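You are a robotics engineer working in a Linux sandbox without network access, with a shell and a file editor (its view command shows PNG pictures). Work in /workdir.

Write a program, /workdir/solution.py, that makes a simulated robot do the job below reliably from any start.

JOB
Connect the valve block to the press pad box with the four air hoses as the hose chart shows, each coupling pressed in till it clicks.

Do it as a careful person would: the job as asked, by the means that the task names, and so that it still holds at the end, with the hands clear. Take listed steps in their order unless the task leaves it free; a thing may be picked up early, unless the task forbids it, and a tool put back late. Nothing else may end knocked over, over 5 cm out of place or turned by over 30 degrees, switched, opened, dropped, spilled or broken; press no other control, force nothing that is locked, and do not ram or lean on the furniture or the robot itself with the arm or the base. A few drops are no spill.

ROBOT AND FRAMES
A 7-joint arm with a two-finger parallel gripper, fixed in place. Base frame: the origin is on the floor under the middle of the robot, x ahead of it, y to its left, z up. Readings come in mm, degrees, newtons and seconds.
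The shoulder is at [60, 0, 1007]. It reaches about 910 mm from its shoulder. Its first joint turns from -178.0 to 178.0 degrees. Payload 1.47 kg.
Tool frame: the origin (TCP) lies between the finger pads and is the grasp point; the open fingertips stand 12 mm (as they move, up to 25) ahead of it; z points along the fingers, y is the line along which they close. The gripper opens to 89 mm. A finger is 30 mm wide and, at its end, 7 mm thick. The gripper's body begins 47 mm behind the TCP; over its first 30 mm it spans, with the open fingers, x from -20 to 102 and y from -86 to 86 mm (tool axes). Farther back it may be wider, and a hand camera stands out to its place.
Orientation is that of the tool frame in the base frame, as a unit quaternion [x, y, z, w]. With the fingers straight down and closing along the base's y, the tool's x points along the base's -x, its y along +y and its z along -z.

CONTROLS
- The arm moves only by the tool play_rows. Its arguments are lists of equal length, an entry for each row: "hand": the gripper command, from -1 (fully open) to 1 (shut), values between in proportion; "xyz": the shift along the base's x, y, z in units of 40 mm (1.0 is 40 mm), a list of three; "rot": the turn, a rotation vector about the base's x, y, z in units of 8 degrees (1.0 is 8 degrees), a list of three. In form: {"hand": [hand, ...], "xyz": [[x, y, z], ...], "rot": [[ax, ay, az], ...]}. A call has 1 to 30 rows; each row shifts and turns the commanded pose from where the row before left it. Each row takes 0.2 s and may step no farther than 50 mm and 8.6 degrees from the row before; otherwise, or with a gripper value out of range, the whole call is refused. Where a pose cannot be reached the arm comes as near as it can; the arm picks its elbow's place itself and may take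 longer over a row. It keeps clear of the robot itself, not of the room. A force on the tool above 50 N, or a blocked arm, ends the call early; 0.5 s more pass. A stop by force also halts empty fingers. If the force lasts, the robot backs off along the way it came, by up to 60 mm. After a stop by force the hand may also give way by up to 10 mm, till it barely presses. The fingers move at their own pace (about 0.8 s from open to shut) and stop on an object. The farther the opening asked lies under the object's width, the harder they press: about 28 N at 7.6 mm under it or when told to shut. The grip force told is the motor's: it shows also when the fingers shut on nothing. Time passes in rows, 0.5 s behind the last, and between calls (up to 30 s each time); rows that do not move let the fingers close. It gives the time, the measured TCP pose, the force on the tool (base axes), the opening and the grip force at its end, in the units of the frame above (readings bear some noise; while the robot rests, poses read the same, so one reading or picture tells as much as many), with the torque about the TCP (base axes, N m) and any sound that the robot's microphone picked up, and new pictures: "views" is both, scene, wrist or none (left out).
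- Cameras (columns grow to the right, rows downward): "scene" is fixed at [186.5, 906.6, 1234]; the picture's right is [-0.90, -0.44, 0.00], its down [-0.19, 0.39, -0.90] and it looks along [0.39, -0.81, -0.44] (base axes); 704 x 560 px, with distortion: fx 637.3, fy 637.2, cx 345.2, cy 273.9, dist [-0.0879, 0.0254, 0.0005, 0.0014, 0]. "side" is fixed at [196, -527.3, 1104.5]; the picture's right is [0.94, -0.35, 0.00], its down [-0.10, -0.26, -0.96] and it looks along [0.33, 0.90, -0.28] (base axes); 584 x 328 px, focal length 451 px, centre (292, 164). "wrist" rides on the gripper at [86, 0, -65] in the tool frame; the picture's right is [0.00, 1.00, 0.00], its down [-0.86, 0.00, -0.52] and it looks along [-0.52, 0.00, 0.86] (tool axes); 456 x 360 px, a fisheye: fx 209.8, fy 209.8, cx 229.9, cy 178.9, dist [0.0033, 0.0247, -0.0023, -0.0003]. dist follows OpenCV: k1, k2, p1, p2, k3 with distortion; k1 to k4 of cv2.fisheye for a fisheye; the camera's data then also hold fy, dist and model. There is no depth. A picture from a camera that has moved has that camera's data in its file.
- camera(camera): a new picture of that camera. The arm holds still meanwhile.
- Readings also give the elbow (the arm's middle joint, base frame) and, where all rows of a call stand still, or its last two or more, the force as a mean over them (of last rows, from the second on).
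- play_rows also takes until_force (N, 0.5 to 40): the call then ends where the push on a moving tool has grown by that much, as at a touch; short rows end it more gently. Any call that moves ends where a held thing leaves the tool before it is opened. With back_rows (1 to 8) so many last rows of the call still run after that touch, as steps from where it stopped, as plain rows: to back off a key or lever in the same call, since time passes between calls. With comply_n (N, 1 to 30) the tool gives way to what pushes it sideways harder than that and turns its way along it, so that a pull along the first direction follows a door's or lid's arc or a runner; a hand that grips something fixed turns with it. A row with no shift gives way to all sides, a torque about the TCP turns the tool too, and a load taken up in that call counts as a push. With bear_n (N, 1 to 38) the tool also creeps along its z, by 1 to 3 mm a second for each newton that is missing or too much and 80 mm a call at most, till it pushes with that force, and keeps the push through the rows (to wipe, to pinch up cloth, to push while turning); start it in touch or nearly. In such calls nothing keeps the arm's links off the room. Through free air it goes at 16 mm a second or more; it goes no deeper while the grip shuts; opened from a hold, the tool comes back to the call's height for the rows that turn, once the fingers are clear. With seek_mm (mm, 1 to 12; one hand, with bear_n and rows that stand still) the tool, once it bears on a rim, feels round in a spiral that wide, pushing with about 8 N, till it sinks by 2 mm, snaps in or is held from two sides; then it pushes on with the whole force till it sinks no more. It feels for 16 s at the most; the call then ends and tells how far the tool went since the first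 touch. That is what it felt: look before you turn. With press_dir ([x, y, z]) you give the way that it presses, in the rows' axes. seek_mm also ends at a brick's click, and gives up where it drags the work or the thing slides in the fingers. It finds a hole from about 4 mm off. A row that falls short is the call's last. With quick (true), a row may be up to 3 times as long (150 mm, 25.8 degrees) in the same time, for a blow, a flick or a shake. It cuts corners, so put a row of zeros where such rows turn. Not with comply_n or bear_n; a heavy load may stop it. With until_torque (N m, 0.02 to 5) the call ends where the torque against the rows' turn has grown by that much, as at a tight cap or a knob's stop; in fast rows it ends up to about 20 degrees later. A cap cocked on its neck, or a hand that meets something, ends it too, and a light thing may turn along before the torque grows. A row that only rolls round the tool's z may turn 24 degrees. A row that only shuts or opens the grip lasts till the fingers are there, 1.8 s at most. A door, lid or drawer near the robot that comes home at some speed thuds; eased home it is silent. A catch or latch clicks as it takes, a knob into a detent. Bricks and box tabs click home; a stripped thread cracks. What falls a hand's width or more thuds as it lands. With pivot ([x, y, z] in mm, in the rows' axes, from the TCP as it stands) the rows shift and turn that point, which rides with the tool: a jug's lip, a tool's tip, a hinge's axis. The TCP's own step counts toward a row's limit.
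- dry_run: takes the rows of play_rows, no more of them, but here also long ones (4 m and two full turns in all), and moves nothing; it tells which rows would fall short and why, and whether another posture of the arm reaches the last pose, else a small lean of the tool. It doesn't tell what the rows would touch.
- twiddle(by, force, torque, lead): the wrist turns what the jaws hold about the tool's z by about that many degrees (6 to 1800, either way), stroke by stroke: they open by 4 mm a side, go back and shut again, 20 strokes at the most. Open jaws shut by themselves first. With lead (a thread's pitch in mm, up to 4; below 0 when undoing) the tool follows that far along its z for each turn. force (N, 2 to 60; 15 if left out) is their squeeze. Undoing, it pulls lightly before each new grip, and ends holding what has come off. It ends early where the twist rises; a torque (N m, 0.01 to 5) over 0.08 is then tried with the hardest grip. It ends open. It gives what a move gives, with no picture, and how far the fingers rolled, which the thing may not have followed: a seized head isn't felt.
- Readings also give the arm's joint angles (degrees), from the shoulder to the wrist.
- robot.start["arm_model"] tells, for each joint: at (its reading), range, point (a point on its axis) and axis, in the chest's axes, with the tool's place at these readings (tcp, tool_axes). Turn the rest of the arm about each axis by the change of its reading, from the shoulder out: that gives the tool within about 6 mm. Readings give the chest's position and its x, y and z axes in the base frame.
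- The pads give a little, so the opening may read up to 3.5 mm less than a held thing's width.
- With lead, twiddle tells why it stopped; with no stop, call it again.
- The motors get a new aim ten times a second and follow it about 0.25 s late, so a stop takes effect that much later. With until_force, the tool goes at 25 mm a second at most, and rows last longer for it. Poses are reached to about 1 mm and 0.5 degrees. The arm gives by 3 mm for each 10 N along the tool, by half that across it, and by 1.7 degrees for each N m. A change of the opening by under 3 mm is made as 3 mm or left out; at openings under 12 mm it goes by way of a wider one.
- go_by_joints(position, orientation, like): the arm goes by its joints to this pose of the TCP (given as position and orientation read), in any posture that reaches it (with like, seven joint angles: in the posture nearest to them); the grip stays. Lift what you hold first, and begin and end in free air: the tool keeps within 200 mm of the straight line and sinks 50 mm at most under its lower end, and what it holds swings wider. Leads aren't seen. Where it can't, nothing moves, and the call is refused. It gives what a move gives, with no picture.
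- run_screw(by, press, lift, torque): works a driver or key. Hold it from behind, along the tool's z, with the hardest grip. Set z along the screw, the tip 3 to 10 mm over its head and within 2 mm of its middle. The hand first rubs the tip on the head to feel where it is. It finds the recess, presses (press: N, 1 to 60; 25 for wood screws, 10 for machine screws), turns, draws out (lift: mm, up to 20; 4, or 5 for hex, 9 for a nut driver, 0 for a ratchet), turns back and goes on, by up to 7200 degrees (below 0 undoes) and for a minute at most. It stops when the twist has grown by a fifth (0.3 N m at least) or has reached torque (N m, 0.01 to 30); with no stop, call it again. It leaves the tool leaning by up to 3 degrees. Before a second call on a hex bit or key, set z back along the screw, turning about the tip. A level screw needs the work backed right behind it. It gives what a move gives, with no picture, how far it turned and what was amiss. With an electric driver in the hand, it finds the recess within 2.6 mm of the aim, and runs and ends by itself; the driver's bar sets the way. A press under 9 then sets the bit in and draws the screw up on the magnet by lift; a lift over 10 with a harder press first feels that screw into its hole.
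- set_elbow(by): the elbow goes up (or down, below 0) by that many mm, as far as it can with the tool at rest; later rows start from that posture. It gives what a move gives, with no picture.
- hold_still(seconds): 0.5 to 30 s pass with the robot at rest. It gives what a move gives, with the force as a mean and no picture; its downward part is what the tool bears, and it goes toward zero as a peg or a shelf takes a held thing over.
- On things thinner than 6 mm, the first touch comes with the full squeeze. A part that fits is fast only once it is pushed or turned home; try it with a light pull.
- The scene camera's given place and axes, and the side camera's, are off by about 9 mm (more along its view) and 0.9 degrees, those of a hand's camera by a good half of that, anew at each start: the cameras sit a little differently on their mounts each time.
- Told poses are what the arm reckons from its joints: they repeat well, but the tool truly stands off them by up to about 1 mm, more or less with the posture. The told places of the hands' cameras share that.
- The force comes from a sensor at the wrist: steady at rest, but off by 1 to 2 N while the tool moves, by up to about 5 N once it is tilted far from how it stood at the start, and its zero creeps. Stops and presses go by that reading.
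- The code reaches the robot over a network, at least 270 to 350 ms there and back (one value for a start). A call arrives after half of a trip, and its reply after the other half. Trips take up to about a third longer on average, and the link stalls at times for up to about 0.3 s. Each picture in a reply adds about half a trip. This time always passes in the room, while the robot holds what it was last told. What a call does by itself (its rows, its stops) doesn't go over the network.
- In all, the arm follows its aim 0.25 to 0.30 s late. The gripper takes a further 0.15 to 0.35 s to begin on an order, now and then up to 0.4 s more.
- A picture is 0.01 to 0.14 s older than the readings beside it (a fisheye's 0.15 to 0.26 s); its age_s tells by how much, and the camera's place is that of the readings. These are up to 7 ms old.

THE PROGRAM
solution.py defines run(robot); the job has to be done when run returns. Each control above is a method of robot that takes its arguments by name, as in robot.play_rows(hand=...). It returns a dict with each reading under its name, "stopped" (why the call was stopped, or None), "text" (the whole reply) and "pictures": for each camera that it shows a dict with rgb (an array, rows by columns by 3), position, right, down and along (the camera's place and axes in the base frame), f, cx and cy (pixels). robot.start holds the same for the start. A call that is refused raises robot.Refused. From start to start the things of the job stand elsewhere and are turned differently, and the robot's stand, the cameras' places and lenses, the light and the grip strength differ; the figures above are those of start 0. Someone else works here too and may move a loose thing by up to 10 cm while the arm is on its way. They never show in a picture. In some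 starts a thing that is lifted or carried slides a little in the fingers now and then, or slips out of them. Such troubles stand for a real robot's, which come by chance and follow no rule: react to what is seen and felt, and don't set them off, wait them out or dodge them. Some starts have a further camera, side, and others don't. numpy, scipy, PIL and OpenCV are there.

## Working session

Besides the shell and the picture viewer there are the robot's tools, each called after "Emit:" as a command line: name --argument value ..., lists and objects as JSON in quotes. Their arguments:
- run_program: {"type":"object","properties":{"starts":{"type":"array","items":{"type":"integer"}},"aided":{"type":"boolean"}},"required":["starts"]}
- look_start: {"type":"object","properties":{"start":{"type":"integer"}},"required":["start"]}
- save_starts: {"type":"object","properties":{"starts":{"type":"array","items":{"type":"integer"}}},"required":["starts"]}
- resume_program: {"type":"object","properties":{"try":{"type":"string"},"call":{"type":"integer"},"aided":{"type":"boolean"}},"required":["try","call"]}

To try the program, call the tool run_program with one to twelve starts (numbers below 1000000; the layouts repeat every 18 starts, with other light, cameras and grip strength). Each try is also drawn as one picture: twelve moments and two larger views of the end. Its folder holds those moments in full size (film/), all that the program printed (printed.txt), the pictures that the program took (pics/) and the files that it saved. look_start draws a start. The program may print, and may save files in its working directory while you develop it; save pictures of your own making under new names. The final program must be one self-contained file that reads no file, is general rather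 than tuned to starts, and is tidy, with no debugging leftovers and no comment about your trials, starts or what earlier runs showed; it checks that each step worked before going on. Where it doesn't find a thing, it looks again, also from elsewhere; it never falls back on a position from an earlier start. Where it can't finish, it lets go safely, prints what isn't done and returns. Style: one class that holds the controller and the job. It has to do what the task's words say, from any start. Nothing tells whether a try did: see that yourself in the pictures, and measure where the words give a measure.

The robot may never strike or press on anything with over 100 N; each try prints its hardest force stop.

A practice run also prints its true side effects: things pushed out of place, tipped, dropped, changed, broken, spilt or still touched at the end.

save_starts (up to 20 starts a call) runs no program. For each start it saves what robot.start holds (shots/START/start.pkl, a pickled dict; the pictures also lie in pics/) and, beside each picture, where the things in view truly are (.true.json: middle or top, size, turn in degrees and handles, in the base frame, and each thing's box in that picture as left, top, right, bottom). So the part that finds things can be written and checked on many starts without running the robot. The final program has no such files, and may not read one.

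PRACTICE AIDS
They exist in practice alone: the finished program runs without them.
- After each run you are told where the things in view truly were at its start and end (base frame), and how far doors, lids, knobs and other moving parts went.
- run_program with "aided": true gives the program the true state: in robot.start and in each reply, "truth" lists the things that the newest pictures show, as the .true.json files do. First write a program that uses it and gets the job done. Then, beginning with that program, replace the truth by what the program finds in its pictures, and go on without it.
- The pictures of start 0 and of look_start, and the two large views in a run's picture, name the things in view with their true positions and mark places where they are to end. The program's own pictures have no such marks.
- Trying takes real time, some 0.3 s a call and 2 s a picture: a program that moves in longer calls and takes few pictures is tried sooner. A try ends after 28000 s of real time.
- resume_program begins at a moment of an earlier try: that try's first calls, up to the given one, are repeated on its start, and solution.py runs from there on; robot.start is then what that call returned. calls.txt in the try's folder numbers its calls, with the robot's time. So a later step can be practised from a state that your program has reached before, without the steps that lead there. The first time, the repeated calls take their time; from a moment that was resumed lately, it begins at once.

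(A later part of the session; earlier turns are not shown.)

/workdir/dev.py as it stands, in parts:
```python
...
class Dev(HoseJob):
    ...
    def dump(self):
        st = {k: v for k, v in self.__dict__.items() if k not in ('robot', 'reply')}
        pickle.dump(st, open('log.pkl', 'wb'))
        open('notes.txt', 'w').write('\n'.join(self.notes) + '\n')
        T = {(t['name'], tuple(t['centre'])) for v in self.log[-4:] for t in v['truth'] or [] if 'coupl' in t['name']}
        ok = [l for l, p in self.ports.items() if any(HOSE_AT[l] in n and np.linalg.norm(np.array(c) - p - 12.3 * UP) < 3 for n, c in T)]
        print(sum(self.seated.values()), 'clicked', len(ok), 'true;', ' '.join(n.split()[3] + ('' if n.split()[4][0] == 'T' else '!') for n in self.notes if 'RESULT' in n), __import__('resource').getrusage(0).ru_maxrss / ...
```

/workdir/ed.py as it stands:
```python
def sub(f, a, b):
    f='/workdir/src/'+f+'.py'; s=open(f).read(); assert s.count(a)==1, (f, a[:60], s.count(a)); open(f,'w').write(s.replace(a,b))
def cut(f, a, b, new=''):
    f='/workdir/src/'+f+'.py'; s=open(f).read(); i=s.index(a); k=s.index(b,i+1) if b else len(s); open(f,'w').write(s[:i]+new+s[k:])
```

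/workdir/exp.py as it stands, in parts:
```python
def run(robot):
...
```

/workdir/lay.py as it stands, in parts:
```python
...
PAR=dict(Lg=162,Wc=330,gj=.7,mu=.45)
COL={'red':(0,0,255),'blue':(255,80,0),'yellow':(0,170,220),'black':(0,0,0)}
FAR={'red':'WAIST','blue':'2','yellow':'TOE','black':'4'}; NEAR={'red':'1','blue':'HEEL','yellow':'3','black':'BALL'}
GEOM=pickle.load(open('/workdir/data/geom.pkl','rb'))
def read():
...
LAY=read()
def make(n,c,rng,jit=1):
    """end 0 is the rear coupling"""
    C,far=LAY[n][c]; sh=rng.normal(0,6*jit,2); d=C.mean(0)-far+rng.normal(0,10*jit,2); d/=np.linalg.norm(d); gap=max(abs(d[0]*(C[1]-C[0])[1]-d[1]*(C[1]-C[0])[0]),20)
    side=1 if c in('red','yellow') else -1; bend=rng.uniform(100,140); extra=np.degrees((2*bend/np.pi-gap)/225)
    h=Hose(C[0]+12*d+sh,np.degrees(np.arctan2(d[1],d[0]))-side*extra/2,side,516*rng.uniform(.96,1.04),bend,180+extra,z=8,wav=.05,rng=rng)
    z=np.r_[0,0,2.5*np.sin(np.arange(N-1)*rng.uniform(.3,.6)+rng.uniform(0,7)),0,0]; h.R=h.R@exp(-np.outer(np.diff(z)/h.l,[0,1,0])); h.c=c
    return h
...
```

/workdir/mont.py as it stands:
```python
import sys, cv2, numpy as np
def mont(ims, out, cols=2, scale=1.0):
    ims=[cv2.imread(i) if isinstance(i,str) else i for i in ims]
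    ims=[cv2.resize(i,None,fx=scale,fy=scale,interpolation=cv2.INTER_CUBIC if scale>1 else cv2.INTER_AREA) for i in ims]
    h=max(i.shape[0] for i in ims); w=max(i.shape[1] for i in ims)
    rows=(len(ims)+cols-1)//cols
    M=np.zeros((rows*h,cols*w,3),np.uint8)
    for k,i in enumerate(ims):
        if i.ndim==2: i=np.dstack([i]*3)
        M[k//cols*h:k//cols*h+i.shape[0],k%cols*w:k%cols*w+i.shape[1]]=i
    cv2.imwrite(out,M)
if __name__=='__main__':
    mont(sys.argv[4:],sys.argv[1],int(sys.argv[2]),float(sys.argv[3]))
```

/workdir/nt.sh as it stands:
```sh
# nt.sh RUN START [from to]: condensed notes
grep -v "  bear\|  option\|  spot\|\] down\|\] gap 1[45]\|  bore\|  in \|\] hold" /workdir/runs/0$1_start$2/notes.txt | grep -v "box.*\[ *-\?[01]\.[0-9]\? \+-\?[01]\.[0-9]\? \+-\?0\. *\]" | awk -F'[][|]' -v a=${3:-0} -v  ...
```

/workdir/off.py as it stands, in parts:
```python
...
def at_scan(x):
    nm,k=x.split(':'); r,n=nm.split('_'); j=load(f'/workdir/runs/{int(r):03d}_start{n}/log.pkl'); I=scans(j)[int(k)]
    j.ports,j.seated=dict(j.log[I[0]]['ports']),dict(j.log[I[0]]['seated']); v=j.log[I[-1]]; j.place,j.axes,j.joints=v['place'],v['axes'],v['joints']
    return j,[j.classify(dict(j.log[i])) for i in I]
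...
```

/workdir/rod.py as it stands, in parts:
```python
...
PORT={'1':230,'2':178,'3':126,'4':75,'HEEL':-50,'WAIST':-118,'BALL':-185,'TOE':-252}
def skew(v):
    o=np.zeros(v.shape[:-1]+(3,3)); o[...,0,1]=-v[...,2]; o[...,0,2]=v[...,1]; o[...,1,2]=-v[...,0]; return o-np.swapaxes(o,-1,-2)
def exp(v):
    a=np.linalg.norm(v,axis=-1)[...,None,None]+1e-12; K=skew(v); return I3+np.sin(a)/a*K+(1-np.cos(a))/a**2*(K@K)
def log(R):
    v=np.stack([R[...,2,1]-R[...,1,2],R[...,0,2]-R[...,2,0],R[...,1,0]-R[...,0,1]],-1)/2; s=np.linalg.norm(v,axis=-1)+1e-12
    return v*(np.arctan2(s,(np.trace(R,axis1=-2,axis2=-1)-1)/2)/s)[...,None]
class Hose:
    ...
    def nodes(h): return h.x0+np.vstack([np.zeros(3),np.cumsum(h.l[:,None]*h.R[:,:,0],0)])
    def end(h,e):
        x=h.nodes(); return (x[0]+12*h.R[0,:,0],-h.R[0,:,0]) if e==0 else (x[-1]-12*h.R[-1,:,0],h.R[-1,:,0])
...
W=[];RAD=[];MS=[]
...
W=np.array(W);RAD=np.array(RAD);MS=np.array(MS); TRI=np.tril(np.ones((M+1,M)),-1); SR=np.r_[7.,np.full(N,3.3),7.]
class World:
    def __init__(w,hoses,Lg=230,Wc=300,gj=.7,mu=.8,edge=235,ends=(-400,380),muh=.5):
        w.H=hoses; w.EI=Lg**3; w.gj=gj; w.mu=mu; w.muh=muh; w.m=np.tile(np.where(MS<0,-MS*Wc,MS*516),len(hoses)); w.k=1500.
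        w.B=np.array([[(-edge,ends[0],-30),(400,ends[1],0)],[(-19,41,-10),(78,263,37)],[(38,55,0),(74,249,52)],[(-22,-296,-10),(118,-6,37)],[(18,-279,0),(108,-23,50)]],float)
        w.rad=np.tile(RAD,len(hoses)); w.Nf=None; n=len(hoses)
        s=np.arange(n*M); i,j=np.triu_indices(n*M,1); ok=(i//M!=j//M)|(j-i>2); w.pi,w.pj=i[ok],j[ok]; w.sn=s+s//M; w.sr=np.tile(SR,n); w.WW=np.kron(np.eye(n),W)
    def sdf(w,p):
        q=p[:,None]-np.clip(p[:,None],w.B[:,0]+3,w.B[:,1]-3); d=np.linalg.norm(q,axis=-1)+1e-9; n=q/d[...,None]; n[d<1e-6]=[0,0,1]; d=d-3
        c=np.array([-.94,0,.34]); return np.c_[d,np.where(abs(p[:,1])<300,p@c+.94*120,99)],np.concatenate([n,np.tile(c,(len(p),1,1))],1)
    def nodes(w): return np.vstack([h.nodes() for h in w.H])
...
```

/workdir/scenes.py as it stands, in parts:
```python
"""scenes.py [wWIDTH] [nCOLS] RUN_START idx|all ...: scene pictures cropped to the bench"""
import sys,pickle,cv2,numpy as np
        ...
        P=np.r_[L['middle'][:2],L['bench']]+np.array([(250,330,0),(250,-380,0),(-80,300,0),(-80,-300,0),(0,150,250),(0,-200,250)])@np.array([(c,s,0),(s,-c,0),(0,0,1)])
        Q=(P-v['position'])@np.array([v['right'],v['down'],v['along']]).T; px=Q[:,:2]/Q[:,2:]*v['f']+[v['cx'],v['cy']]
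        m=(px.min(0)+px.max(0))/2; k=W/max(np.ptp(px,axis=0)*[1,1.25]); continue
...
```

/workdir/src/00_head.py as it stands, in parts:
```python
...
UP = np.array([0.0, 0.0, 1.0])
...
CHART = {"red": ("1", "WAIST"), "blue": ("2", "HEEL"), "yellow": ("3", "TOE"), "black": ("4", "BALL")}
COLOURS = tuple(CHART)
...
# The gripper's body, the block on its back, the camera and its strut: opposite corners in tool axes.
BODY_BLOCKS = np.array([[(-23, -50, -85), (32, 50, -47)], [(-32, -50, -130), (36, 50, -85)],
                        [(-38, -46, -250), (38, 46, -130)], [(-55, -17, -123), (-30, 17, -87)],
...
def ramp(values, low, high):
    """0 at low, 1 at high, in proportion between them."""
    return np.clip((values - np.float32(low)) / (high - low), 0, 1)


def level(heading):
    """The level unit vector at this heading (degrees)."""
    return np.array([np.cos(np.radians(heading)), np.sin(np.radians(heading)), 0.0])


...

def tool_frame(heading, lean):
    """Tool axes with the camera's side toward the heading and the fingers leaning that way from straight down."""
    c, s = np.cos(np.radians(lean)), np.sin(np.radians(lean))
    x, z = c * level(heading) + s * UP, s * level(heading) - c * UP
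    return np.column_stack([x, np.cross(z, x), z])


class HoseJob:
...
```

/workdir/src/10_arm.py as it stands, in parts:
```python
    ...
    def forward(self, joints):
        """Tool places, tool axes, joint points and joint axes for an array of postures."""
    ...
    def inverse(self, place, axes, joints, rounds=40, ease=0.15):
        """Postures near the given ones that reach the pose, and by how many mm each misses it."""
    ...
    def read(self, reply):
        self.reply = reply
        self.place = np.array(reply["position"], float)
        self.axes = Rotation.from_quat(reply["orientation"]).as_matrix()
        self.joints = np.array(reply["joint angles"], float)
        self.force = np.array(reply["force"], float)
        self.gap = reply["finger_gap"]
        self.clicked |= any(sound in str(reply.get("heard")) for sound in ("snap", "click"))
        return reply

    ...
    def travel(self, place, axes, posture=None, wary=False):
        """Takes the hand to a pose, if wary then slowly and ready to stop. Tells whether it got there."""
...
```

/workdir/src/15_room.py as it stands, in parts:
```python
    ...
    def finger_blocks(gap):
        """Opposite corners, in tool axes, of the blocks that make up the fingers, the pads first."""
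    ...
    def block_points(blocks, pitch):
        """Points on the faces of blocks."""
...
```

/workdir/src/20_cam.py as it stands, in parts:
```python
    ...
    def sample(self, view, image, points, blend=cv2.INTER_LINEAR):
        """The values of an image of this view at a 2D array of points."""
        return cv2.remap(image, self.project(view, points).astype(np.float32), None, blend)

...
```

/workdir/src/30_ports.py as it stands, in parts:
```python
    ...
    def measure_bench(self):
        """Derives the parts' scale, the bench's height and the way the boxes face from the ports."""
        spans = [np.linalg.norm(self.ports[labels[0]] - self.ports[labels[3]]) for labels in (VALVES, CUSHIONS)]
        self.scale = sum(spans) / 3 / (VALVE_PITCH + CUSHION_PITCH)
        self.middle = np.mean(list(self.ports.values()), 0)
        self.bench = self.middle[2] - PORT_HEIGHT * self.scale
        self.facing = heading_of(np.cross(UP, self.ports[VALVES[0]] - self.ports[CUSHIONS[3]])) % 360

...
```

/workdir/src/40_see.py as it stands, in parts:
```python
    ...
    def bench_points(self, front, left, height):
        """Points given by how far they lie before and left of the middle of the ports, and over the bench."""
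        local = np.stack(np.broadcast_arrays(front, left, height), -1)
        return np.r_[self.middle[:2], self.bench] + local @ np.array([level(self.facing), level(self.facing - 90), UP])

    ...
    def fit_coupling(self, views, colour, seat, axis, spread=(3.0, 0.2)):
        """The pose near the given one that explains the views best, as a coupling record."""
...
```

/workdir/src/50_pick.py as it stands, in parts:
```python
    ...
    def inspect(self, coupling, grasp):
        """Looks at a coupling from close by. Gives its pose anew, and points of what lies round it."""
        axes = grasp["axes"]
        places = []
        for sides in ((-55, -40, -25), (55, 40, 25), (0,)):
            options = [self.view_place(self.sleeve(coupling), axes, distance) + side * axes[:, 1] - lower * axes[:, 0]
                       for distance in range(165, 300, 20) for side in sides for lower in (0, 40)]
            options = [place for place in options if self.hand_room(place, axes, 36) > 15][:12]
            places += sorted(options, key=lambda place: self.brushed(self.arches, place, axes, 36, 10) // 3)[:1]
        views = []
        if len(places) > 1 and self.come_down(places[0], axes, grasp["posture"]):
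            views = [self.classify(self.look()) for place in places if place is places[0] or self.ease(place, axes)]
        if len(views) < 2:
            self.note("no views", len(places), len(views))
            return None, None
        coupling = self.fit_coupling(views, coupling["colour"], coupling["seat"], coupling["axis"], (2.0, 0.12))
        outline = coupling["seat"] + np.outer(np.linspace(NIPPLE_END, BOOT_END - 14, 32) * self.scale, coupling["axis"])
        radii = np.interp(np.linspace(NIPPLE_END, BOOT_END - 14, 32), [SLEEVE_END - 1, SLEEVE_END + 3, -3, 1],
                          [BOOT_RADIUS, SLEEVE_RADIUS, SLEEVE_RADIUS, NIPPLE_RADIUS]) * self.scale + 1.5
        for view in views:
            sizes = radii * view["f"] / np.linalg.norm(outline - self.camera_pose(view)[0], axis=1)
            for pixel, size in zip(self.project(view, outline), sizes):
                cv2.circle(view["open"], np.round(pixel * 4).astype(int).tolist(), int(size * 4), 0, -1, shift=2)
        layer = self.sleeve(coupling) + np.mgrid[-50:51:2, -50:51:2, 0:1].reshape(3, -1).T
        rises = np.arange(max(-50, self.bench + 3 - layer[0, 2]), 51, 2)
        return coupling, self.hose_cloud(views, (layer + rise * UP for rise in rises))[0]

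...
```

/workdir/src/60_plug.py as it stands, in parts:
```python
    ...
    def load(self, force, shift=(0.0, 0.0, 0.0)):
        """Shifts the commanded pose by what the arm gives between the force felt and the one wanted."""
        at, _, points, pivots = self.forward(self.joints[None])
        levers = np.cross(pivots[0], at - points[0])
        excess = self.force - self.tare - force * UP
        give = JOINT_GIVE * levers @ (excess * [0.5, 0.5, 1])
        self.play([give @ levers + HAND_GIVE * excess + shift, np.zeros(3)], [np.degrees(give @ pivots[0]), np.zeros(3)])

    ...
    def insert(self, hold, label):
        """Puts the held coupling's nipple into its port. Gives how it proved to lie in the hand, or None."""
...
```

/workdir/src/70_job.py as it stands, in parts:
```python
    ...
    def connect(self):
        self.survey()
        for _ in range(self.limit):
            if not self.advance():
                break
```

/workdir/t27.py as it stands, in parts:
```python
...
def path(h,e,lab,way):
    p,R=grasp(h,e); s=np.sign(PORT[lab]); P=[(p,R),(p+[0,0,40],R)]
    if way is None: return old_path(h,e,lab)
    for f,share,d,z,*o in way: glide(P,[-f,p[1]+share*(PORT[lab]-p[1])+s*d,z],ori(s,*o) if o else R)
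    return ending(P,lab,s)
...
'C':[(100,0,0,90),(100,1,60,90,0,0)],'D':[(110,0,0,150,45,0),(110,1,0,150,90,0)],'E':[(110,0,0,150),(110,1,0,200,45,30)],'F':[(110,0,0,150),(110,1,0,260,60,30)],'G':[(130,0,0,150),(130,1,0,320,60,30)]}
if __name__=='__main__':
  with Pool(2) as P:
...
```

```bash
cd /workdir && cat > rod2.py <<'E'
"""hose model with sleeping hoses and a hand"""
from lay import *
TS=(np.arange(9)/8)[None,:,None]; RS=np.tile(SR[:,None],(1,9)); RS[0]=[3.2,3.2,3.5,7.3,7.5,7.5,7.5,4.3,3.3]; RS[-1]=RS[0,::-1]
SHAPE=W.T
class World2(World):
    hand=None  # place, axes, low corners, high corners
    def init(w): w.awake=set(range(len(w.H))); w.X=w.nodes(); w.force=np.zeros(3); w.pads=[]; w.skip=set(); w.touch=set(); w.pull=0
    def hand_d(w,P):
        p,A,lo,hi=w.hand; L=(P-p)@A; o=np.maximum(lo-L[...,None,:],L[...,None,:]-hi)
        return np.linalg.norm(np.maximum(o,0),axis=-1)+np.minimum(o.max(-1),0),o,L
    def seg_d(w):
        d=w.hand_d((w.X[w.sn]+w.X[w.sn+1])/2)[0].min(1); return d-np.where(w.sr>5,29,17)
    def hand_contacts(w,X,S,lim=2):
        a=w.sn[S]; P=X[a,None]+TS*(X[a+1]-X[a])[:,None]; d,o,L=w.hand_d(P); d=d-RS[S%M][...,None]
        out=[]
        for sl in (slice(0,5),slice(5,9)):
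            t=d[:,sl].argmin(1)+sl.start; i,b=np.nonzero(d[:,sl].min(1)<lim); out.append((i,t[i,b],b))
        i,t,b=map(np.concatenate,zip(*out)); oo=o[i,t,b]; n=np.where(oo.max(1,keepdims=True)>0,np.maximum(oo,0),oo==oo.max(1,keepdims=True))*np.sign(L[i,t]-(w.hand[2]+w.hand[3])[b]/2+1e-9)
        return S[i],t/8,b,d[i,t,b],(n/np.linalg.norm(n,axis=1,keepdims=True))@w.hand[1].T
    def pairs(w,X,a,b):
        u,v,r=X[a+1]-X[a],X[b+1]-X[b],X[a]-X[b]; uu,uv,vv,ur,vr=(u*u).sum(1),(u*v).sum(1),(v*v).sum(1),(u*r).sum(1),(v*r).sum(1)
        s=np.clip((uv*vr-vv*ur)/(uu*vv-uv**2+1),0,1); t=np.clip((uv*s+vr)/vv,0,1); s=np.clip((uv*t-ur)/uu,0,1); q=r+s[:,None]*u-t[:,None]*v
        return s,t,q,np.linalg.norm(q,axis=1)+1e-9
    def step(w,its=8,visc=.004):
        D=3+3*M; X0=w.X.copy(); X=w.X; S=np.zeros(0,int); w.force=np.zeros(3); w.pads=[]; w.touch=set()
        if w.hand:
            S=np.array([s for s in np.flatnonzero(w.seg_d()<8) if s not in w.skip],int)
            if len(S): w.awake|=set((w.hand_contacts(X,S,.3)[0]//M).tolist())
        w.awake={k for k in w.awake if X[k*(M+1):(k+1)*(M+1),2].max()>-150}
        if not w.awake: return 0
        mid=(X0[w.sn]+X0[w.sn+1])/2; rr=w.sr[w.pi]+w.sr[w.pj]; near=np.linalg.norm(mid[w.pi]-mid[w.pj],axis=1)<25+3*rr; pi,pj,rr=w.pi[near],w.pj[near],rr[near]
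        dd=w.pairs(X,w.sn[pi],w.sn[pj])[3]-rr; tc=(dd<1.5)&(pi//M!=pj//M)
        for i,j in set(zip((pi[tc]//M).tolist(),(pj[tc]//M).tolist())):
            if i in w.awake or j in w.awake: w.awake|={i,j}
        act=sorted(w.awake); n=len(act); on=np.isin(np.arange(len(w.H)),act); ok=(on[pi//M]|on[pj//M])&(dd<18); a,b,rr=w.sn[pi[ok]],w.sn[pj[ok]],rr[ok]; S=S[on[S//M]]
        sel=np.repeat(on,len(W)); WW=w.WW[sel]; m=w.m[sel]; rad=w.rad[sel]; P0=WW@X0; vm=visc*m; sq=np.sqrt(WW.T@(vm+.004*m))[:,None,None]
        for it in range(its):
            P=WW@X; g=np.zeros(n*D); Hs=np.zeros((n*D,n*D)); J=np.zeros((len(X),3,n*D)); F=np.zeros(3)
            for z,k in enumerate(act):
                h=w.H[k]; o=z*D; Sk=-skew(h.l[:,None]*h.R[:,:,0]); J[k*(M+1):(k+1)*(M+1),:,o:o+3]=I3
                J[k*(M+1):(k+1)*(M+1),:,o+3:o+D]=(TRI[:,None,:,None]*Sk.transpose(1,0,2)[None]).reshape(M+1,3,3*M)
                A=h.R[:-1]@h.rest; e=log(np.swapaxes(A,1,2)@h.R[1:]); A=A@exp(e/2); K=w.EI/h.l[1]*np.array([w.gj,1,1]); t=(A@(K*e)[...,None])[...,0]; KK=(A*K)@np.swapaxes(A,1,2)
                G=np.zeros((M,3)); G[1:]+=t; G[:-1]-=t; HH=np.zeros((M,M,3,3)); i=np.arange(M-1); HH[i,i]+=KK; HH[i+1,i+1]+=KK; HH[i,i+1]-=KK; HH[i+1,i]-=KK
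                HH[np.arange(M),np.arange(M)]+=4000*I3
                for s,(p,R,by_hand) in h.fix.items():
                    kr=3e7 if s in(0,M-1) else 1e6; G[s]+=kr*log(h.R[s]@R.T); HH[s,s]+=kr*I3; q=k*(M+1)+s; Jq=(J[q]+J[q+1])/2; f=1000*((X[q]+X[q+1])/2-p); g+=Jq.T@f; Hs+=1000*Jq.T@Jq; F+=f*by_hand
                g[o+3:o+D]+=G.ravel(); Hs[o+3:o+D,o+3:o+D]+=HH.transpose(0,2,1,3).reshape(3*M,3*M)
            d,nn=w.sdf(P); d=d-rad[:,None]; ci,cj=np.nonzero(d<2); C=[WW[ci]]; d=[d[ci,cj]]; nn=[nn[ci,cj]]; mu=[np.full(len(ci),w.mu)]; nh=0
            if len(a):
                s,t,q,dd=w.pairs(X,a,b); c=np.flatnonzero(dd-rr<2)
                C2=np.zeros((len(c),len(X))); z=np.arange(len(c)); C2[z,a[c]]+=1-s[c]; C2[z,a[c]+1]+=s[c]; C2[z,b[c]]-=1-t[c]; C2[z,b[c]+1]-=t[c]
                C.append(C2); d.append((dd-rr)[c]); nn.append(q[c]/dd[c,None]); mu.append(np.full(len(c),w.muh))
            if len(S):
                hs,t,hb,dh,hn=w.hand_contacts(X,S); nh=len(hs); C2=np.zeros((nh,len(X))); z=np.arange(nh); C2[z,w.sn[hs]]=1-t; C2[z,w.sn[hs]+1]=t
                C.append(C2); d.append(dh); nn.append(hn); mu.append(np.zeros(nh))
            C,d,nn,mu=map(np.concatenate,(C,d,nn,mu))
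            sm=.25; f=w.k*sm*np.logaddexp(0,-d/sm-4); kk=w.k/(1+np.exp(np.minimum(d/sm+4,50))); kk=np.maximum(kk,np.minimum(w.k,8*f+w.k*.004/(1+np.maximum(d,0))**2))
            if nh: F-=f[-nh:]@hn; w.pads=[(s,b_,x) for s,b_,x in zip(hs,hb,f[-nh:]) if x>30]; w.touch={s//M for s,_,_ in w.pads}
            u=C@(X-X0); u-=nn*(u*nn).sum(1,keepdims=True); fr=mu*np.minimum(f,1500)/np.maximum(np.linalg.norm(u,axis=1),.15 if it else 1.5); NN=nn[:,:,None]*nn[:,None]
            Kc=kk[:,None,None]*NN+fr[:,None,None]*(I3-NN); gp=vm[:,None]*(P-P0); gp[:,2]+=m
            gx=WW.T@gp+C.T@(fr[:,None]*u-f[:,None]*nn); g+=gx.ravel()@J.reshape(-1,n*D)
            Jc=(C@J.reshape(len(X),-1)).reshape(-1,3,n*D); Hs+=Jc.reshape(-1,n*D).T@(Kc@Jc).reshape(-1,n*D); Jm=(J*sq)[np.repeat(on,M+1)].reshape(-1,n*D); Hs+=Jm.T@Jm
            dq=-cho_solve(cho_factor(Hs,check_finite=False),g,check_finite=False); mx=abs(J@dq).max(); sc=min(1,(2.5 if len(a) or nh else 4)/mx)
            for z,k in enumerate(act):
                h=w.H[k]; h.x0=h.x0+sc*dq[z*D:z*D+3]; h.R=exp(sc*dq[z*D+3:(z+1)*D].reshape(M,3))@h.R; X[k*(M+1):(k+1)*(M+1)]=h.nodes()
            if it>1 and mx<.2: break
        w.force=F; mv=abs(X-X0).reshape(len(w.H),-1).max(1); w.awake=set(np.flatnonzero(mv>.2).tolist()); w.steps=getattr(w,'steps',0)+1
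        return mv.max()
    def settle(w,n=40):
        if not hasattr(w,'X'): w.init()
        for _ in range(n):
            if w.step()<.2: break
E
cat > sim.py <<'E'
"""runs the program's planning and motion on the hose model; seeing is replaced by the model's state
sim.py NAME first last [python statements]  -> /tmp/sim/NAME_k.pkl"""
from rod2 import *
import sys,time,traceback
S={}; SRC=''.join(open(f).read() for f in sorted(glob.glob(os.environ.get('SRC','/workdir/src')+'/*.py')))
for a,b in eval(os.environ.get('SUB','[]')):
    assert a in SRC,a; SRC=SRC.replace(a,b)
exec(compile(SRC,'src','exec'),S); Job=S['HoseJob']; unit,level,UP,CHART,COLOURS=[S[k] for k in('unit','level','UP','CHART','COLOURS')]
np.set_printoptions(precision=1,suppress=True,linewidth=200,legacy='1.25')
START=pickle.load(open('/workdir/shots/0/start.pkl','rb')); START.pop('pictures'); KF=4/3000
class Robot:
    class Refused(Exception): pass
    start=START
    def __init__(r,seed):
        rng=r.rng=np.random.default_rng(seed); K=list(LAY); n=K[seed%len(K)]; G=GEOM.get(n) or GEOM[int(rng.choice(list(GEOM)))]; r.n=n
        r.facing=G['facing']; r.A=np.array([-level(r.facing),level(r.facing-90),UP]); r.o=np.r_[G['middle'][:2],G['bench']]
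        for _ in range(20):
            p={k:v*np.exp(rng.normal(0,s)) for (k,v),s in zip(PAR.items(),(.03,.1,.1,.2))}; H=[make(n,c,rng) for c in COL]; X=np.array([h.nodes() for h in H])
            w=r.w=World2(H,**p,edge=max(rng.uniform(220,255),-X[:,[0,1,M-1,M],0].min()+10))
            if w.sdf(X.reshape(-1,3))[0][:,1:].min()<0 and _<19: continue
            w.settle()
            if w.X[:,2].min()>-40: break
        r.k=Job(r); r.p,r.R,r.q,r.gap,r.t=r.k.place,r.k.axes,r.k.joints,88.8,0; r.held=[]; r.film=[]; r.run=0; r.put()
    def put(r):
        if getattr(r,'bg',None)!=r.gap: B=np.vstack([Job.finger_blocks(r.gap),S['BODY_BLOCKS']]); r.lo,r.hi,r.bg=B.min(1),B.max(1),r.gap; r.pts=np.array([[b[i,0],b[j,1],b[k,2]] for b in B for i in(0,1) for j in(0,1) for k in(0,1)])
        p,R=r.A@(r.p-r.o),r.A@r.R; r.w.hand=(p,R,r.lo,r.hi)
        for k,s,lp,lR in r.held: r.w.H[k].fix[s]=(p+R@lp,R@lR,1); r.w.awake.add(k)
    def rigid(r):
        d,n=r.w.sdf(r.w.hand[0]+r.pts@r.w.hand[1].T); i=np.unravel_index(d.argmin(),d.shape); return n[i]*max(-d[i]-.5,0)*4
    def reply(r,stopped=None):
        r.t+=.9; r.w.settle(); r.frame()
        return {'position':r.p,'orientation':Ro.from_matrix(r.R).as_quat(),'joint angles':r.q,'force':r.w.force*KF+r.rigid(),'finger_gap':r.gap,'t':r.t,'stopped':stopped}
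    def frame(r): r.film.append((r.t,r.w.X.astype(np.float32),r.w.hand)); r.run=0
    def hold_still(r,seconds): return r.reply()
    def move(r,p1,R1,limit,f0):
        p0,R0=r.p,r.R; v=Ro.from_matrix(R1@R0.T).as_rotvec(); L=np.linalg.norm(p1-p0)+130*np.linalg.norm(v); t=0
        while t<1 and L>1e-6:
            ds=3 if r.held else min(max(3,r.w.seg_d().min()),15); t=min(1,t+ds/L); r.p,r.R=p0+(p1-p0)*t,exp(v*t)@R0; r.put(); r.w.step(); r.run+=ds
            if r.run>40: r.frame()
            if np.linalg.norm(r.w.force)*KF>min(limit,4)+f0: r.w.step(); r.w.step()
            if np.linalg.norm(r.w.force*KF+r.rigid())>limit+f0: return 'the force on the tool changed by'
    def fingers(r,gap):
        w=r.w
        if gap>r.gap+1:
            for k,s,_,_ in r.held:
                if w.H[k].fix[s][2]: del w.H[k].fix[s]
                w.awake.add(k)
            if r.held: r.gap=gap
            r.held=[]; w.skip=set(); r.shut=False; r.put()
        while abs(gap-r.gap)>.1 and not getattr(r,'shut',False):
            st=2.5 if w.seg_d().min()<5 else 8; closing=gap<r.gap; r.gap+=np.clip(gap-r.gap,-st,st); r.put(); w.step()
            if closing and w.pads:
                w.step(); c=[{s:f for s,b,f in sorted(w.pads,key=lambda x:x[2]) if b==i} for i in(0,1)]
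                if all(x and max(x.values())>500 for x in c) and gap<1:
                    p,R=w.hand[:2]; r.shut=True
                    for s in {max(x,key=lambda s:x[s]*(1+3*(s%M in(0,M-1)))) for x in c}:
                        k,e=divmod(s,M)
                        if s not in w.skip and e not in w.H[k].fix: r.held.append((k,e,R.T@((w.X[w.sn[s]]+w.X[w.sn[s]+1])/2-p),R.T@w.H[k].R[e])); w.skip|={x for x in(s-1,s,s+1) if x//M==k}
                    r.gap=15.1 if 10<r.gap<14 and any(e in(0,M-1) for _,e,_,_ in r.held) else r.gap+2; r.put()
    def play_rows(r,hand,xyz,rot,until_force=None,bear_n=None):
        assert 0<len(hand)<=30 and np.linalg.norm(xyz,axis=1).max()<=1.25 and np.linalg.norm(rot,axis=1).max()<=1.075
        gap=44.4*(1-hand[0]); f0=np.linalg.norm(r.w.force*KF+r.rigid())
        if gap>1: r.fingers(gap)
        for x,v in zip(xyz,rot):
            p,R=r.p+40*np.array(x),Ro.from_rotvec(8*np.array(v),degrees=True).as_matrix()@r.R
            if bear_n and np.linalg.norm(r.w.force*KF+r.rigid())<2: p=p+1.5*R[:,2]
            q,miss=r.k.inverse(p,R,r.q,7,.01)
            if miss[0]>3 or q[0,3]>162: return r.reply('short')
            r.t+=max(.2,np.linalg.norm(p-r.p)/25*bool(until_force)); r.q=q[0]; s=r.move(p,R,until_force or 12,f0)
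            if s: r.q=r.k.inverse(r.p,r.R,r.q,5,0)[0][0]; return r.reply(s if until_force else 'HARD force')
        r.fingers(gap)
        return r.reply()
    def go_by_joints(r,position,orientation,like):
        Q=np.linspace(r.q,like,20); P,R,_,_=r.k.forward(Q)
        if like[3]>157: raise r.Refused('no')
        for q,p,A in zip(Q,P,R):
            r.t+=.15; r.q=q
            if r.move(p,A,12,0): return r.reply('HARD force')
        return r.reply()
class Sim(Job):
    def __init__(j,r): j.notes=[]; j.limit=int(os.environ.get('LIMIT',24)); super().__init__(r)
    def note(j,*a): j.notes.append('[%d|%d] '%(j.robot.t,len(j.robot.film)-1)+' '.join(map(str,a)))
    def read(j,x):
        if x.get('stopped') and 'changed' not in x['stopped']: j.note('STOPPED',x['stopped'])
        return super().read(x)
    def base(j,p): return p@j.robot.A+j.robot.o
    def survey(j):
        j.ports={k:j.base(np.array([0,v,38.4])) for k,v in PORT.items()}; j.measure_bench(); j.scale=1.; j.bench=j.robot.o[2]; j.edge=np.array([0,j.robot.w.edge])
        j.travel(j.bench_points(200,200,250),S['tool_frame'](j.facing+180,20))
    def find_edge(j,*a): pass
    def look(j): j.robot.t+=3; return {'place':j.place,'axes':j.axes}
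    def classify(j,v): return v
    def follow_box(j,labels,views): return [l for l in labels if l not in j.seated]
    def check_seats(j,*a): pass
    def points(j,pitch):
        out=[]
        for k,h in enumerate(j.robot.w.H):
            X=h.nodes(); t=np.arange(0,M,1/(26/pitch*1.5)); P=np.c_[[np.interp(t,np.arange(M+1),x) for x in X.T]].T; R=np.where((abs(t-.55)<.22)|(abs(M-t-.55)<.22),7.5,3.6)+(pitch>2)
            O=np.mgrid[-8:9:pitch,-8:9:pitch,-8:9:pitch].reshape(3,-1).T; Q=np.round(P/pitch)[:,None]*pitch+O; Q=np.unique(Q[np.linalg.norm(Q-P[:,None],axis=-1)<R[:,None]],axis=0)
            Q=Q[(Q[:,2]>S.get('LOWEST',0))&(Q[:,0]>-330)&(Q[:,2]<290)&(abs(Q[:,1])<480)]; out.append((j.base(Q),np.full(len(Q),k)))
        return tuple(map(np.concatenate,zip(*out)))
    def hose_cloud(j,views,layers): j.note('scene',len(j.robot.film)-1); return j.points(4)
    def ends(j,colour):
        return [{'colour':colour,'seat':j.base(p),'axis':a@j.robot.A,'mark':.9} for p,a in map(j.robot.w.H[COLOURS.index(colour)].end,(0,1)) if p[2]>S.get('LOWEST',-25) and abs(p[1])<450]
    def find_couplings(j,views,cloud,colour): return j.ends(colour)
    def close_up(j,views,c):
        best=min(j.ends(c['colour']) or [dict(c,mark=0)],key=lambda e:np.linalg.norm(e['seat']-c['seat']))
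        if np.linalg.norm(best['seat']-c['seat'])>12: best['mark']=0
        P=j.points(2)[0]-best['seat']; al=P@best['axis']; keep=(np.linalg.norm(P+19*best['axis'],axis=1)<60)&((np.linalg.norm(P-np.outer(al,best['axis']),axis=1)>9)|(al<-51)|(al>16))
        return best,P[keep]+best['seat']
    def see_hold(j,view,hold): return hold
    def feel_in(j,hold,label):
        r=j.robot; k,e,_,_=r.held[0]; h=r.w.H[k]; p,a=h.end(e>0); j.robot.t+=25
        if len(r.held)>1 or e not in(0,M-1) or np.linalg.norm(j.base(p)-j.ports[label])>40 or a[2]>-.9 or COLOURS[k]!=S['HOSE_AT'][label]: return False
        if r.move(j.place+j.ports[label]-j.base(p),j.axes,12,0): j.read(r.reply()); j.note('BLOCKED'); return False
        h.fix[e]=(*h.fix[e][:2],0); r.held=[]; j.read(r.reply()); j.clicked=True; return True
    def press_home(j,hold,label): pass
if os.path.exists('/workdir/simx.py'): exec(open('/workdir/simx.py').read())
def job(a):
    name,seed=a; t=time.time(); r=Robot(seed); j=Sim(r); err=''
    try: j.connect()
    except Exception as e: err=str(e) if isinstance(e,RuntimeError) else traceback.format_exc()[-600:]
    res=[n.split() for n in j.notes if 'RESULT' in n]; X=r.w.X.reshape(4,-1,3); fell=[c for c,x in zip(COL,X) if x[:,2].max()<-50]
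    os.makedirs('/tmp/sim',exist_ok=True); pickle.dump(dict(film=r.film,notes=j.notes,edge=r.w.B[0,0,0]),open(f'/tmp/sim/{name}_{seed}.pkl','wb'))
    return dict(seed=seed,n=len(j.seated),moves=len(res),fell=fell,err=err,hb=sum('HELD' in n for n in j.notes),hard=sum('HARD' in n for n in j.notes),seq=' '.join(x[2][:3]*(x[3]=='tug')+x[3][0]*(x[3]!='tug')+'!'*(x[4]!='True') for x in res),cpu=time.time()-t,t=r.t)
if __name__=='__main__':
    from multiprocessing import Pool
    seeds=range(int(sys.argv[2]),int(sys.argv[3])) if len(sys.argv)>3 else eval(sys.argv[2]+',')
    with Pool(2) as P: R=P.map(job,[(sys.argv[1],s) for s in seeds],1)
    for x in R:
        if x['n']<8 or x['moves']>int(os.environ.get('SHOW',11)) or x['err'] or x['hard']: print(x['seed'],x['n'],x['seq'][:80],*x['fell'],x['err'],'hb',x['hb'],'HARD'*bool(x['hard']))
    print(sys.argv[1],'done',sum(x['n']==8 and not x['err'] for x in R),'of',len(R),'clean',sum(x['n']==8==x['moves'] for x in R),'fell',sum(bool(x['fell']) for x in R),*[f"{k} {np.mean([x[k] for x in R]):.1f}" for k in('moves','hb','hard','cpu','t')])
E
sed -i 's/w.H=hoses; w.EI/w.edge=edge; w.H=hoses; w.EI/' rod.py
python - <<'E'
import sys; sys.path.insert(0,'/workdir')
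from ed import *
sub('50_pick','''            return None, None
        coupling = self.fit_coupling(''','''            return None, None
        return self.close_up(views, coupling)

    def close_up(self, views, coupling):
        """A coupling's pose as near views show it, and points of what lies round it."""
        coupling = self.fit_coupling(''')
E
time SHOW=0 python sim.py a 0 4
```

```text
0 8 4 B W 1 H 2 yel T 3  hb 8 
1 8 2 H T 3 4 B W red 1  hb 11 
2 8 T 3 4 B W 1 2 blu! blu H  hb 9 
3 6 T! 4 B 2 H yel yel yel red red red W! red yel yel yel 3 T red red red red red re  hb 21 
a done 3 of 4 clean 0 fell 0 moves 13.0 hb 12.2 hard 0.0 cpu 84.3 t 1786.8
real	4m5.136s
user	5m35.820s
sys	0m0.526s
```

```bash
cd /workdir && cat > sv.py <<'E'
"""sv.py NAME_k [frames...]: without frames prints notes"""
import sys,pickle,re
from lay import *
ims=[];cols=5
def view(F,edge,name,k=.47):
    t,X,(p,R,lo,hi)=F; im=np.full((int(820*k),int(800*k),3),215,np.uint8)
    for pr in (lambda P:np.stack([400-P[...,1],560-P[...,0]],-1)*k,lambda P:np.stack([400-P[...,1],340-P[...,2]],-1)*k):
        for B in np.array([[(edge,-400,-3),(130,380,0)],[(-19,41,0),(78,263,37)],[(-22,-296,0),(118,-6,37)]]): cv2.rectangle(im,*pr(B).astype(int).tolist(),(120,120,120))
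        for a,b in zip(lo,hi):
            c=np.array([[x,y,z] for x in(a[0],b[0]) for y in(a[1],b[1]) for z in(a[2],b[2])])@R.T+p; cv2.polylines(im,[cv2.convexHull(pr(c).astype(np.int32))],True,(60,170,60),1,cv2.LINE_AA)
        for x,c in zip(X.reshape(4,-1,3),COL.values()):
            U=(pr(x)*4).astype(np.int32); cv2.polylines(im,[U],False,c,2,cv2.LINE_AA,2); cv2.polylines(im,[U[:2],U[-2:]],False,c,4,cv2.LINE_AA,2)
    cv2.putText(im,name,(2,14),0,.5,(0,0,0)); return im
for x in sys.argv[1:]:
    if '_' in x: L=pickle.load(open(f'/tmp/sim/{x}.pkl','rb')); nm=x
    elif x[0]=='n': cols=int(x[1:])
    elif ':' in x:
        a,b=x.split(':'); o=''
        for n in L['notes']:
            f=int(n.split('|')[1].split(']')[0]); n=n.split('] ',1)[1]
            if int(a or 0)<=f<=int(b or 1e9) and not re.match('  option|  spot|down|gap 15',n+'') or os.environ.get('ALL') and int(a or 0)<=f<=int(b or 1e9):
                n=re.sub(' +',' ',re.sub(r'(\d\d)\.\d*',r'\1',n)).replace('the force on the tool changed by','').replace('HELD BACK',f'HB@{f}').replace('RESULT ','=').replace('scene ','#'); o+=n[:90]+('\n' if n[0]=='=' else '; ')
        print(o)
    else: ims.append(view(L['film'][int(x)],L['edge'],f'{nm}:{x}'))
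if ims: mont(ims,'v/a.png',cols)
E
python sv.py a_0 : ; python - <<'E'
import sys; sys.path.insert(0,'/workdir')
import sim,cProfile,pstats
cProfile.run("sim.job(('a',0))",'/tmp/p'); 
s=pstats.Stats('/tmp/p'); 
for k,v in sorted(s.stats.items(),key=lambda x:-x[1][3])[:32]: print(k[2],v[0],round(v[2],1),round(v[3],1),end='; ')
E
```

```text
#57; pick black 0.9 [ 49 -75 6.9] [-0.1 1. 0. ] 158 0 5.2 1.5 1.8 20 -0.6; =black 4 True
#162; pick black 0.9 [90 26 5.4] [-0.9 0.3 -0.4] 158 0 11 0.0 1.1 24 0.0; STOPPED short; HB@242 [ 125 -189 106] [0. 0. 0.] short; =black BALL True
STOPPED short; HB@244 [ 132 -189 119] [0. 0. 0.] short; STOPPED short; HB@245 [ 132 -189 119] [0. 0. 0.] short; #274; pick red 0.9 [174 55 6. ] [-0.5 -0.9 -0.1] 158 0 6.7 0.5 0.1 24 0.0; STOPPED short; HB@337 [ 142 -126 111 ] [0. 0. 0.] short; =red WAIST True
STOPPED short; HB@343 [ 179 -126 199] [0. 0. 0.] short; #407; pick red 0.9 [251 46 6.7] [-1. -0.1 0. ] 158 0 5.2 1.4 0.0 28 0.0; =red 1 True
#501; pick blue 0.9 [ 165 -166 6.8] [-0.5 0.9 0. ] 158 0 5.2 1.5 0.0 28 0.0; =blue HEEL True
#599; pick blue 0.9 [ 76 -93 7. ] [-0.8 0.3 -0.5] 165 -8 11 1.0 0.0 28 0.0; =blue 2 True
#696; =yellow tug True
#789; pick yellow 0.9 [116 11 6.8] [-0.4 -0.9 0. ] 158 0 5.2 1.4 0.0 28 0.0; STOPPED short; HB@880 [ 131 -252 106] [0. 0. 0.] short; =yellow TOE True
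STOPPED short; HB@882 [ 131 -252 106] [0. 0. 0.] short; STOPPED short; HB@883 [ 131 -252 106] [0. 0. 0.] short; #912; pick yellow 0.9 [ 83 -234 6.2] [-0.8 -0.4 -0.4] 158 345 11 0.3 0.0 28 0.0; =yellow 3 True
#1063; 
<built-in method builtins.exec> 1 0.0 70.6; <module> 1 0.0 70.6; job 1 0.0 70.6; connect 1 0.0 70.5; advance 10 0.0 70.5; plan_grasp 53 0.2 34.9; plug 8 0.0 33.2; hand_room 15233 0.7 29.7; step 6210 12.3 25.4; play 237 0.0 24.3; play_rows 237 0.1 24.3; glide 201 0.0 23.5; ease 184 0.0 22.1; move 1940 0.2 21.5; hull 15267 0.2 19.6; block_points 15267 3.9 19.0; travel 66 0.0 18.7; carry 8 0.0 18.5; tug_moves 2 0.0 17.1; plug_moves 15 0.0 15.8; creep 52 0.0 11.2; inverse 1576 1.2 8.7; pick 8 0.0 8.0; meshgrid 259539 1.2 7.1; fixture_distance 15277 1.6 6.6; insert 8 0.0 6.4; <method 'reduce' of 'numpy.ufunc' objects> 1477397 5.9 5.9; linspace 779004 4.0 5.7; hop 31 0.0 5.4; go_by_joints 31 0.0 5.4; broadcast_arrays 259561 0.6 4.9; postures 133 0.0 4.9; 
```

```bash
cd /workdir && grep -h STOPPED runs/01[3456]*/notes.txt | cut -d']' -f2- | cut -c1-140 | sed -E 's/[0-9.]+/N/g' | sort | uniq -c | sort -rn | head; python - <<'E'
import pickle,glob,numpy as np
np.set_printoptions(precision=0,suppress=True,linewidth=200)
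Q=np.array([t[5][3] for f in glob.glob('/workdir/runs/016*/log.pkl') for t in pickle.load(open(f,'rb'))['trace']]); print(Q.min(0),Q.max(0)); print(Q[np.argsort(-Q[:,3])[[0,3,10,30]]])
E
grep -h -i "refused\|short" runs/016_start9/calls.txt | head -3 | cut -c1-300
```

```text
      6  STOPPED stopped in row N: it sank and bears again, or is held from two sides; the commanded pose is now the measured one
      4  STOPPED stopped in row N: the held thing left the tool; the commanded pose is now the measured one
      1  STOPPED stopped in row N: the force on the tool passed its limit at N N (the readings are from after the stop); the commanded pose is now
[-151.  -66. -123.   24. -176.  -95. -175.] [136.  94. 149. 177. 175.  98. 176.]
[[ 82.  -1. -51. 177.  17. -42.  -2.]
 [ 51.  -1. -32. 174.  15. -39.  -3.]
 [ 77.  -1. -52. 167.  14. -30.  -6.]
 [ 93.  38. -82. 163. -34. -46.  55.]]
```

```bash
cd /workdir && python - <<'E'
s=open('sim.py').read()
s=s.replace("q[0,3]>162","q[0,3]>177").replace("miss[0]>3","miss[0]>6")
s=s.replace("class Sim(Job):","_C={}\nclass Sim(Job):\n    def block_points(j,b,p):\n        k=(np.asarray(b).tobytes(),p)\n        if k not in _C: _C[k]=Job.block_points(b,p)\n        return _C[k]")
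open('sim.py','w').write(s)
s=open('rod2.py').read()
s=s.replace("-d/sm-4","-d/sm-1.5").replace("d/sm+4","d/sm+1.5")
open('rod2.py','w').write(s)
E
sed -i 's/15.1 if 10<r.gap<14 /15.1 if 10<r.gap<15.5 /; s/else r.gap+2; r.put/else r.gap+1; r.put/' sim.py; nohup python sim.py a 0 30 > /tmp/a.txt 2>&1 &
```

```text
(no output)
```

```bash
cd /workdir && cat > t28.py <<'E'
from off import *
HoseJob.note=lambda *a:None
def find_edge(self, views):
    """Finds the bench's front edge: the line before the ports at which its plain colour ends."""
    fronts, lefts = np.arange(170, 320, 2), np.arange(-300, 301, 4)
    options = []
    for slope in np.arange(-0.12, 0.121, 0.01):
        points = self.bench_points(fronts[:, None] + slope * lefts, lefts, 0)
        drop = 0
        for view in views:
            colour = self.sample(view, view["rgb"].astype(np.float32), points) / view["grey"]
            seen = self.sample(view, view["open"], points)
            plain = ramp(np.ptp(colour, axis=-1), 0.15, 0.08) * ramp(abs(colour.mean(-1) - 1), 0.35, 0.2)
            drop = drop + (ramp(abs(colour[3:] - colour[:-3]).max(-1), 0.02, 0.15) * plain[:-3] * seen[3:] * seen[:-3]).sum(1)
        options.append((drop.max(), slope, fronts[drop.argmax()] + 3))
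    self.edge = max(options)[1:]
ims=[]
for x in '16_0 16_1 16_2 16_3 16_4 15_5 16_6 16_7 16_9 16_10 14_12 14_14'.split():
    j,V=at_scan(x+':0')
    for v in V: j.classify(v); v['grey']=j.grey
    find_edge(j,V); print(x,np.round(j.edge,2),end='; ')
    F,L=np.mgrid[60:340:2.,450:-450:-2.]; P=j.bench_points(F,L,0); Wt=[j.sample(v,v['open'],P)/np.linalg.norm(P-v['position'],axis=-1)**6+1e-30 for v in V]
    im=(sum(j.sample(v,v['rgb'],P)*w[...,None] for v,w in zip(V,Wt))/sum(Wt)[...,None]).astype(np.uint8)[...,::-1].copy(); im[(abs(F-np.polyval(j.edge,L))<1.1)&(L%40<20)]=(0,255,0); ims.append(im)
mont(ims,'v/a.png',4)
E
python t28.py
```

```text
16_0 [  0.01 239.  ]; 16_1 [  0.06 233.  ]; 16_2 [  0.05 241.  ]; 16_3 [  0.07 249.  ]; 16_4 [ -0.02 225.  ]; 15_5 [  0.07 241.  ]; 16_6 [ -0. 237.]; 16_7 [  0.03 245.  ]; 16_9 [  0.05 245.  ]; 16_10 [  0.06 247.  ]; Traceback (most recent call last):
  File "/workdir/t28.py", line 19, in <module>
    j,V=at_scan(x+':0')
        ~~~~~~~^^^^^^^^
  File "/workdir/off.py", line 39, in at_scan
    nm,k=x.split(':'); r,n=nm.split('_'); j=load(f'/workdir/runs/{int(r):03d}_start{n}/log.pkl'); I=scans(j)[int(k)]
                                                                                                    ~~~~~~~~^^^^^^^^
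IndexError: list index out of range
```

View /workdir/v/a.png

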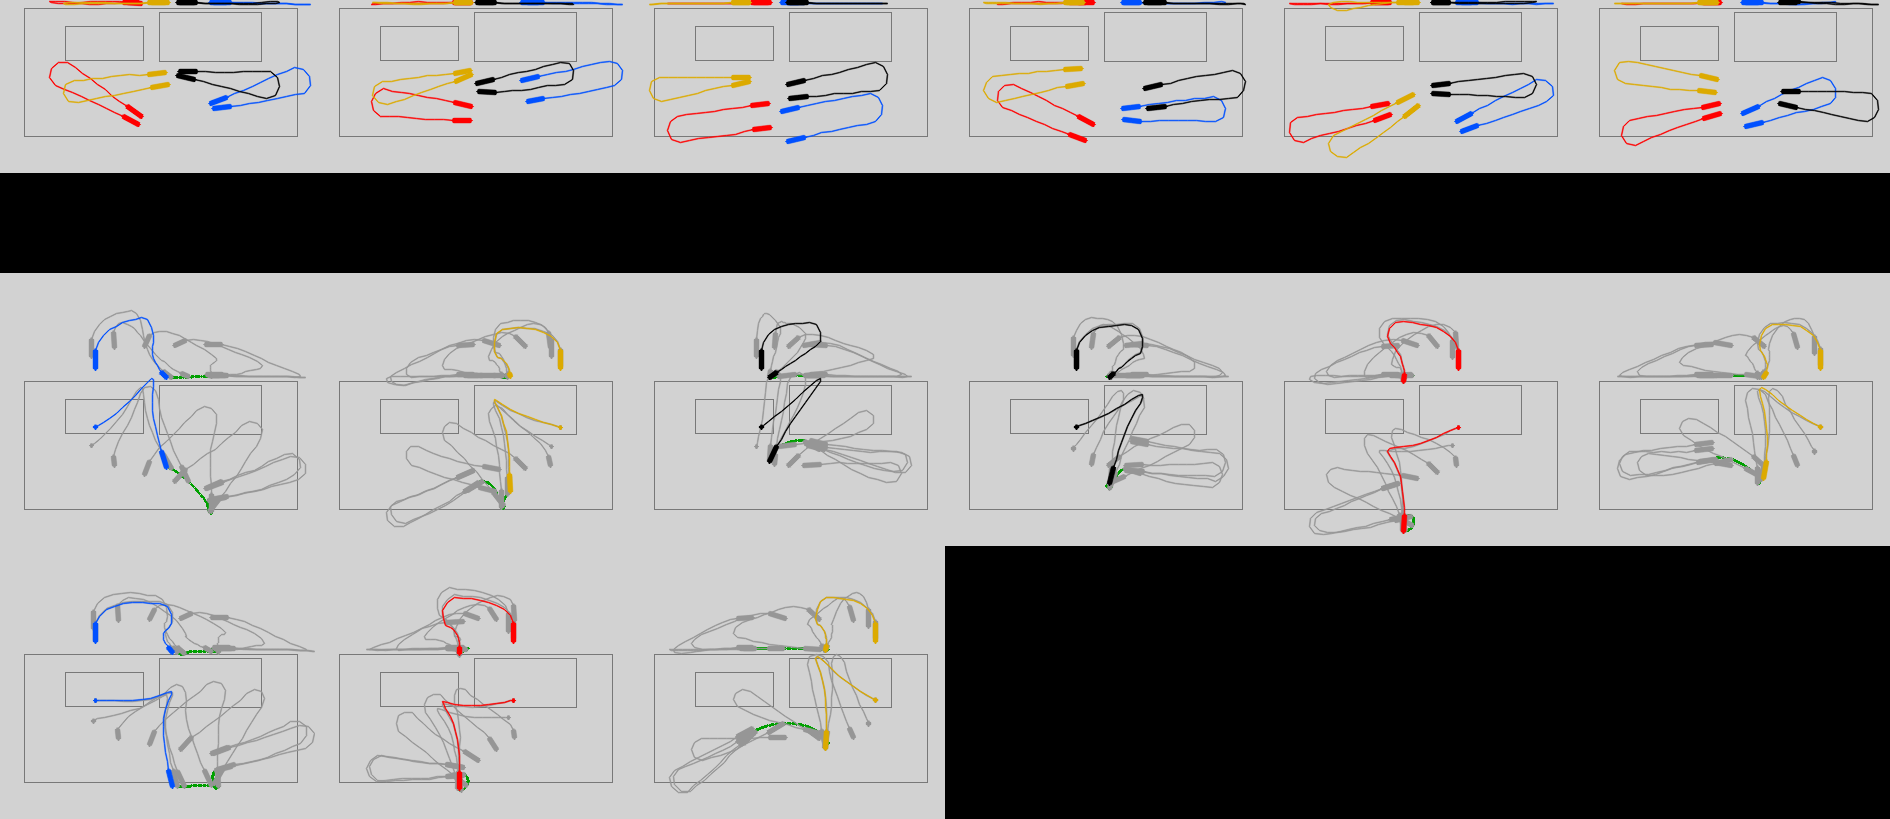

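```bash
cd /workdir && rm v/a.png; sed -i 's/ 14_12 14_14//' t28.py && python t28.py >/dev/null; cat /tmp/a.txt
```

```text
(no output)
```

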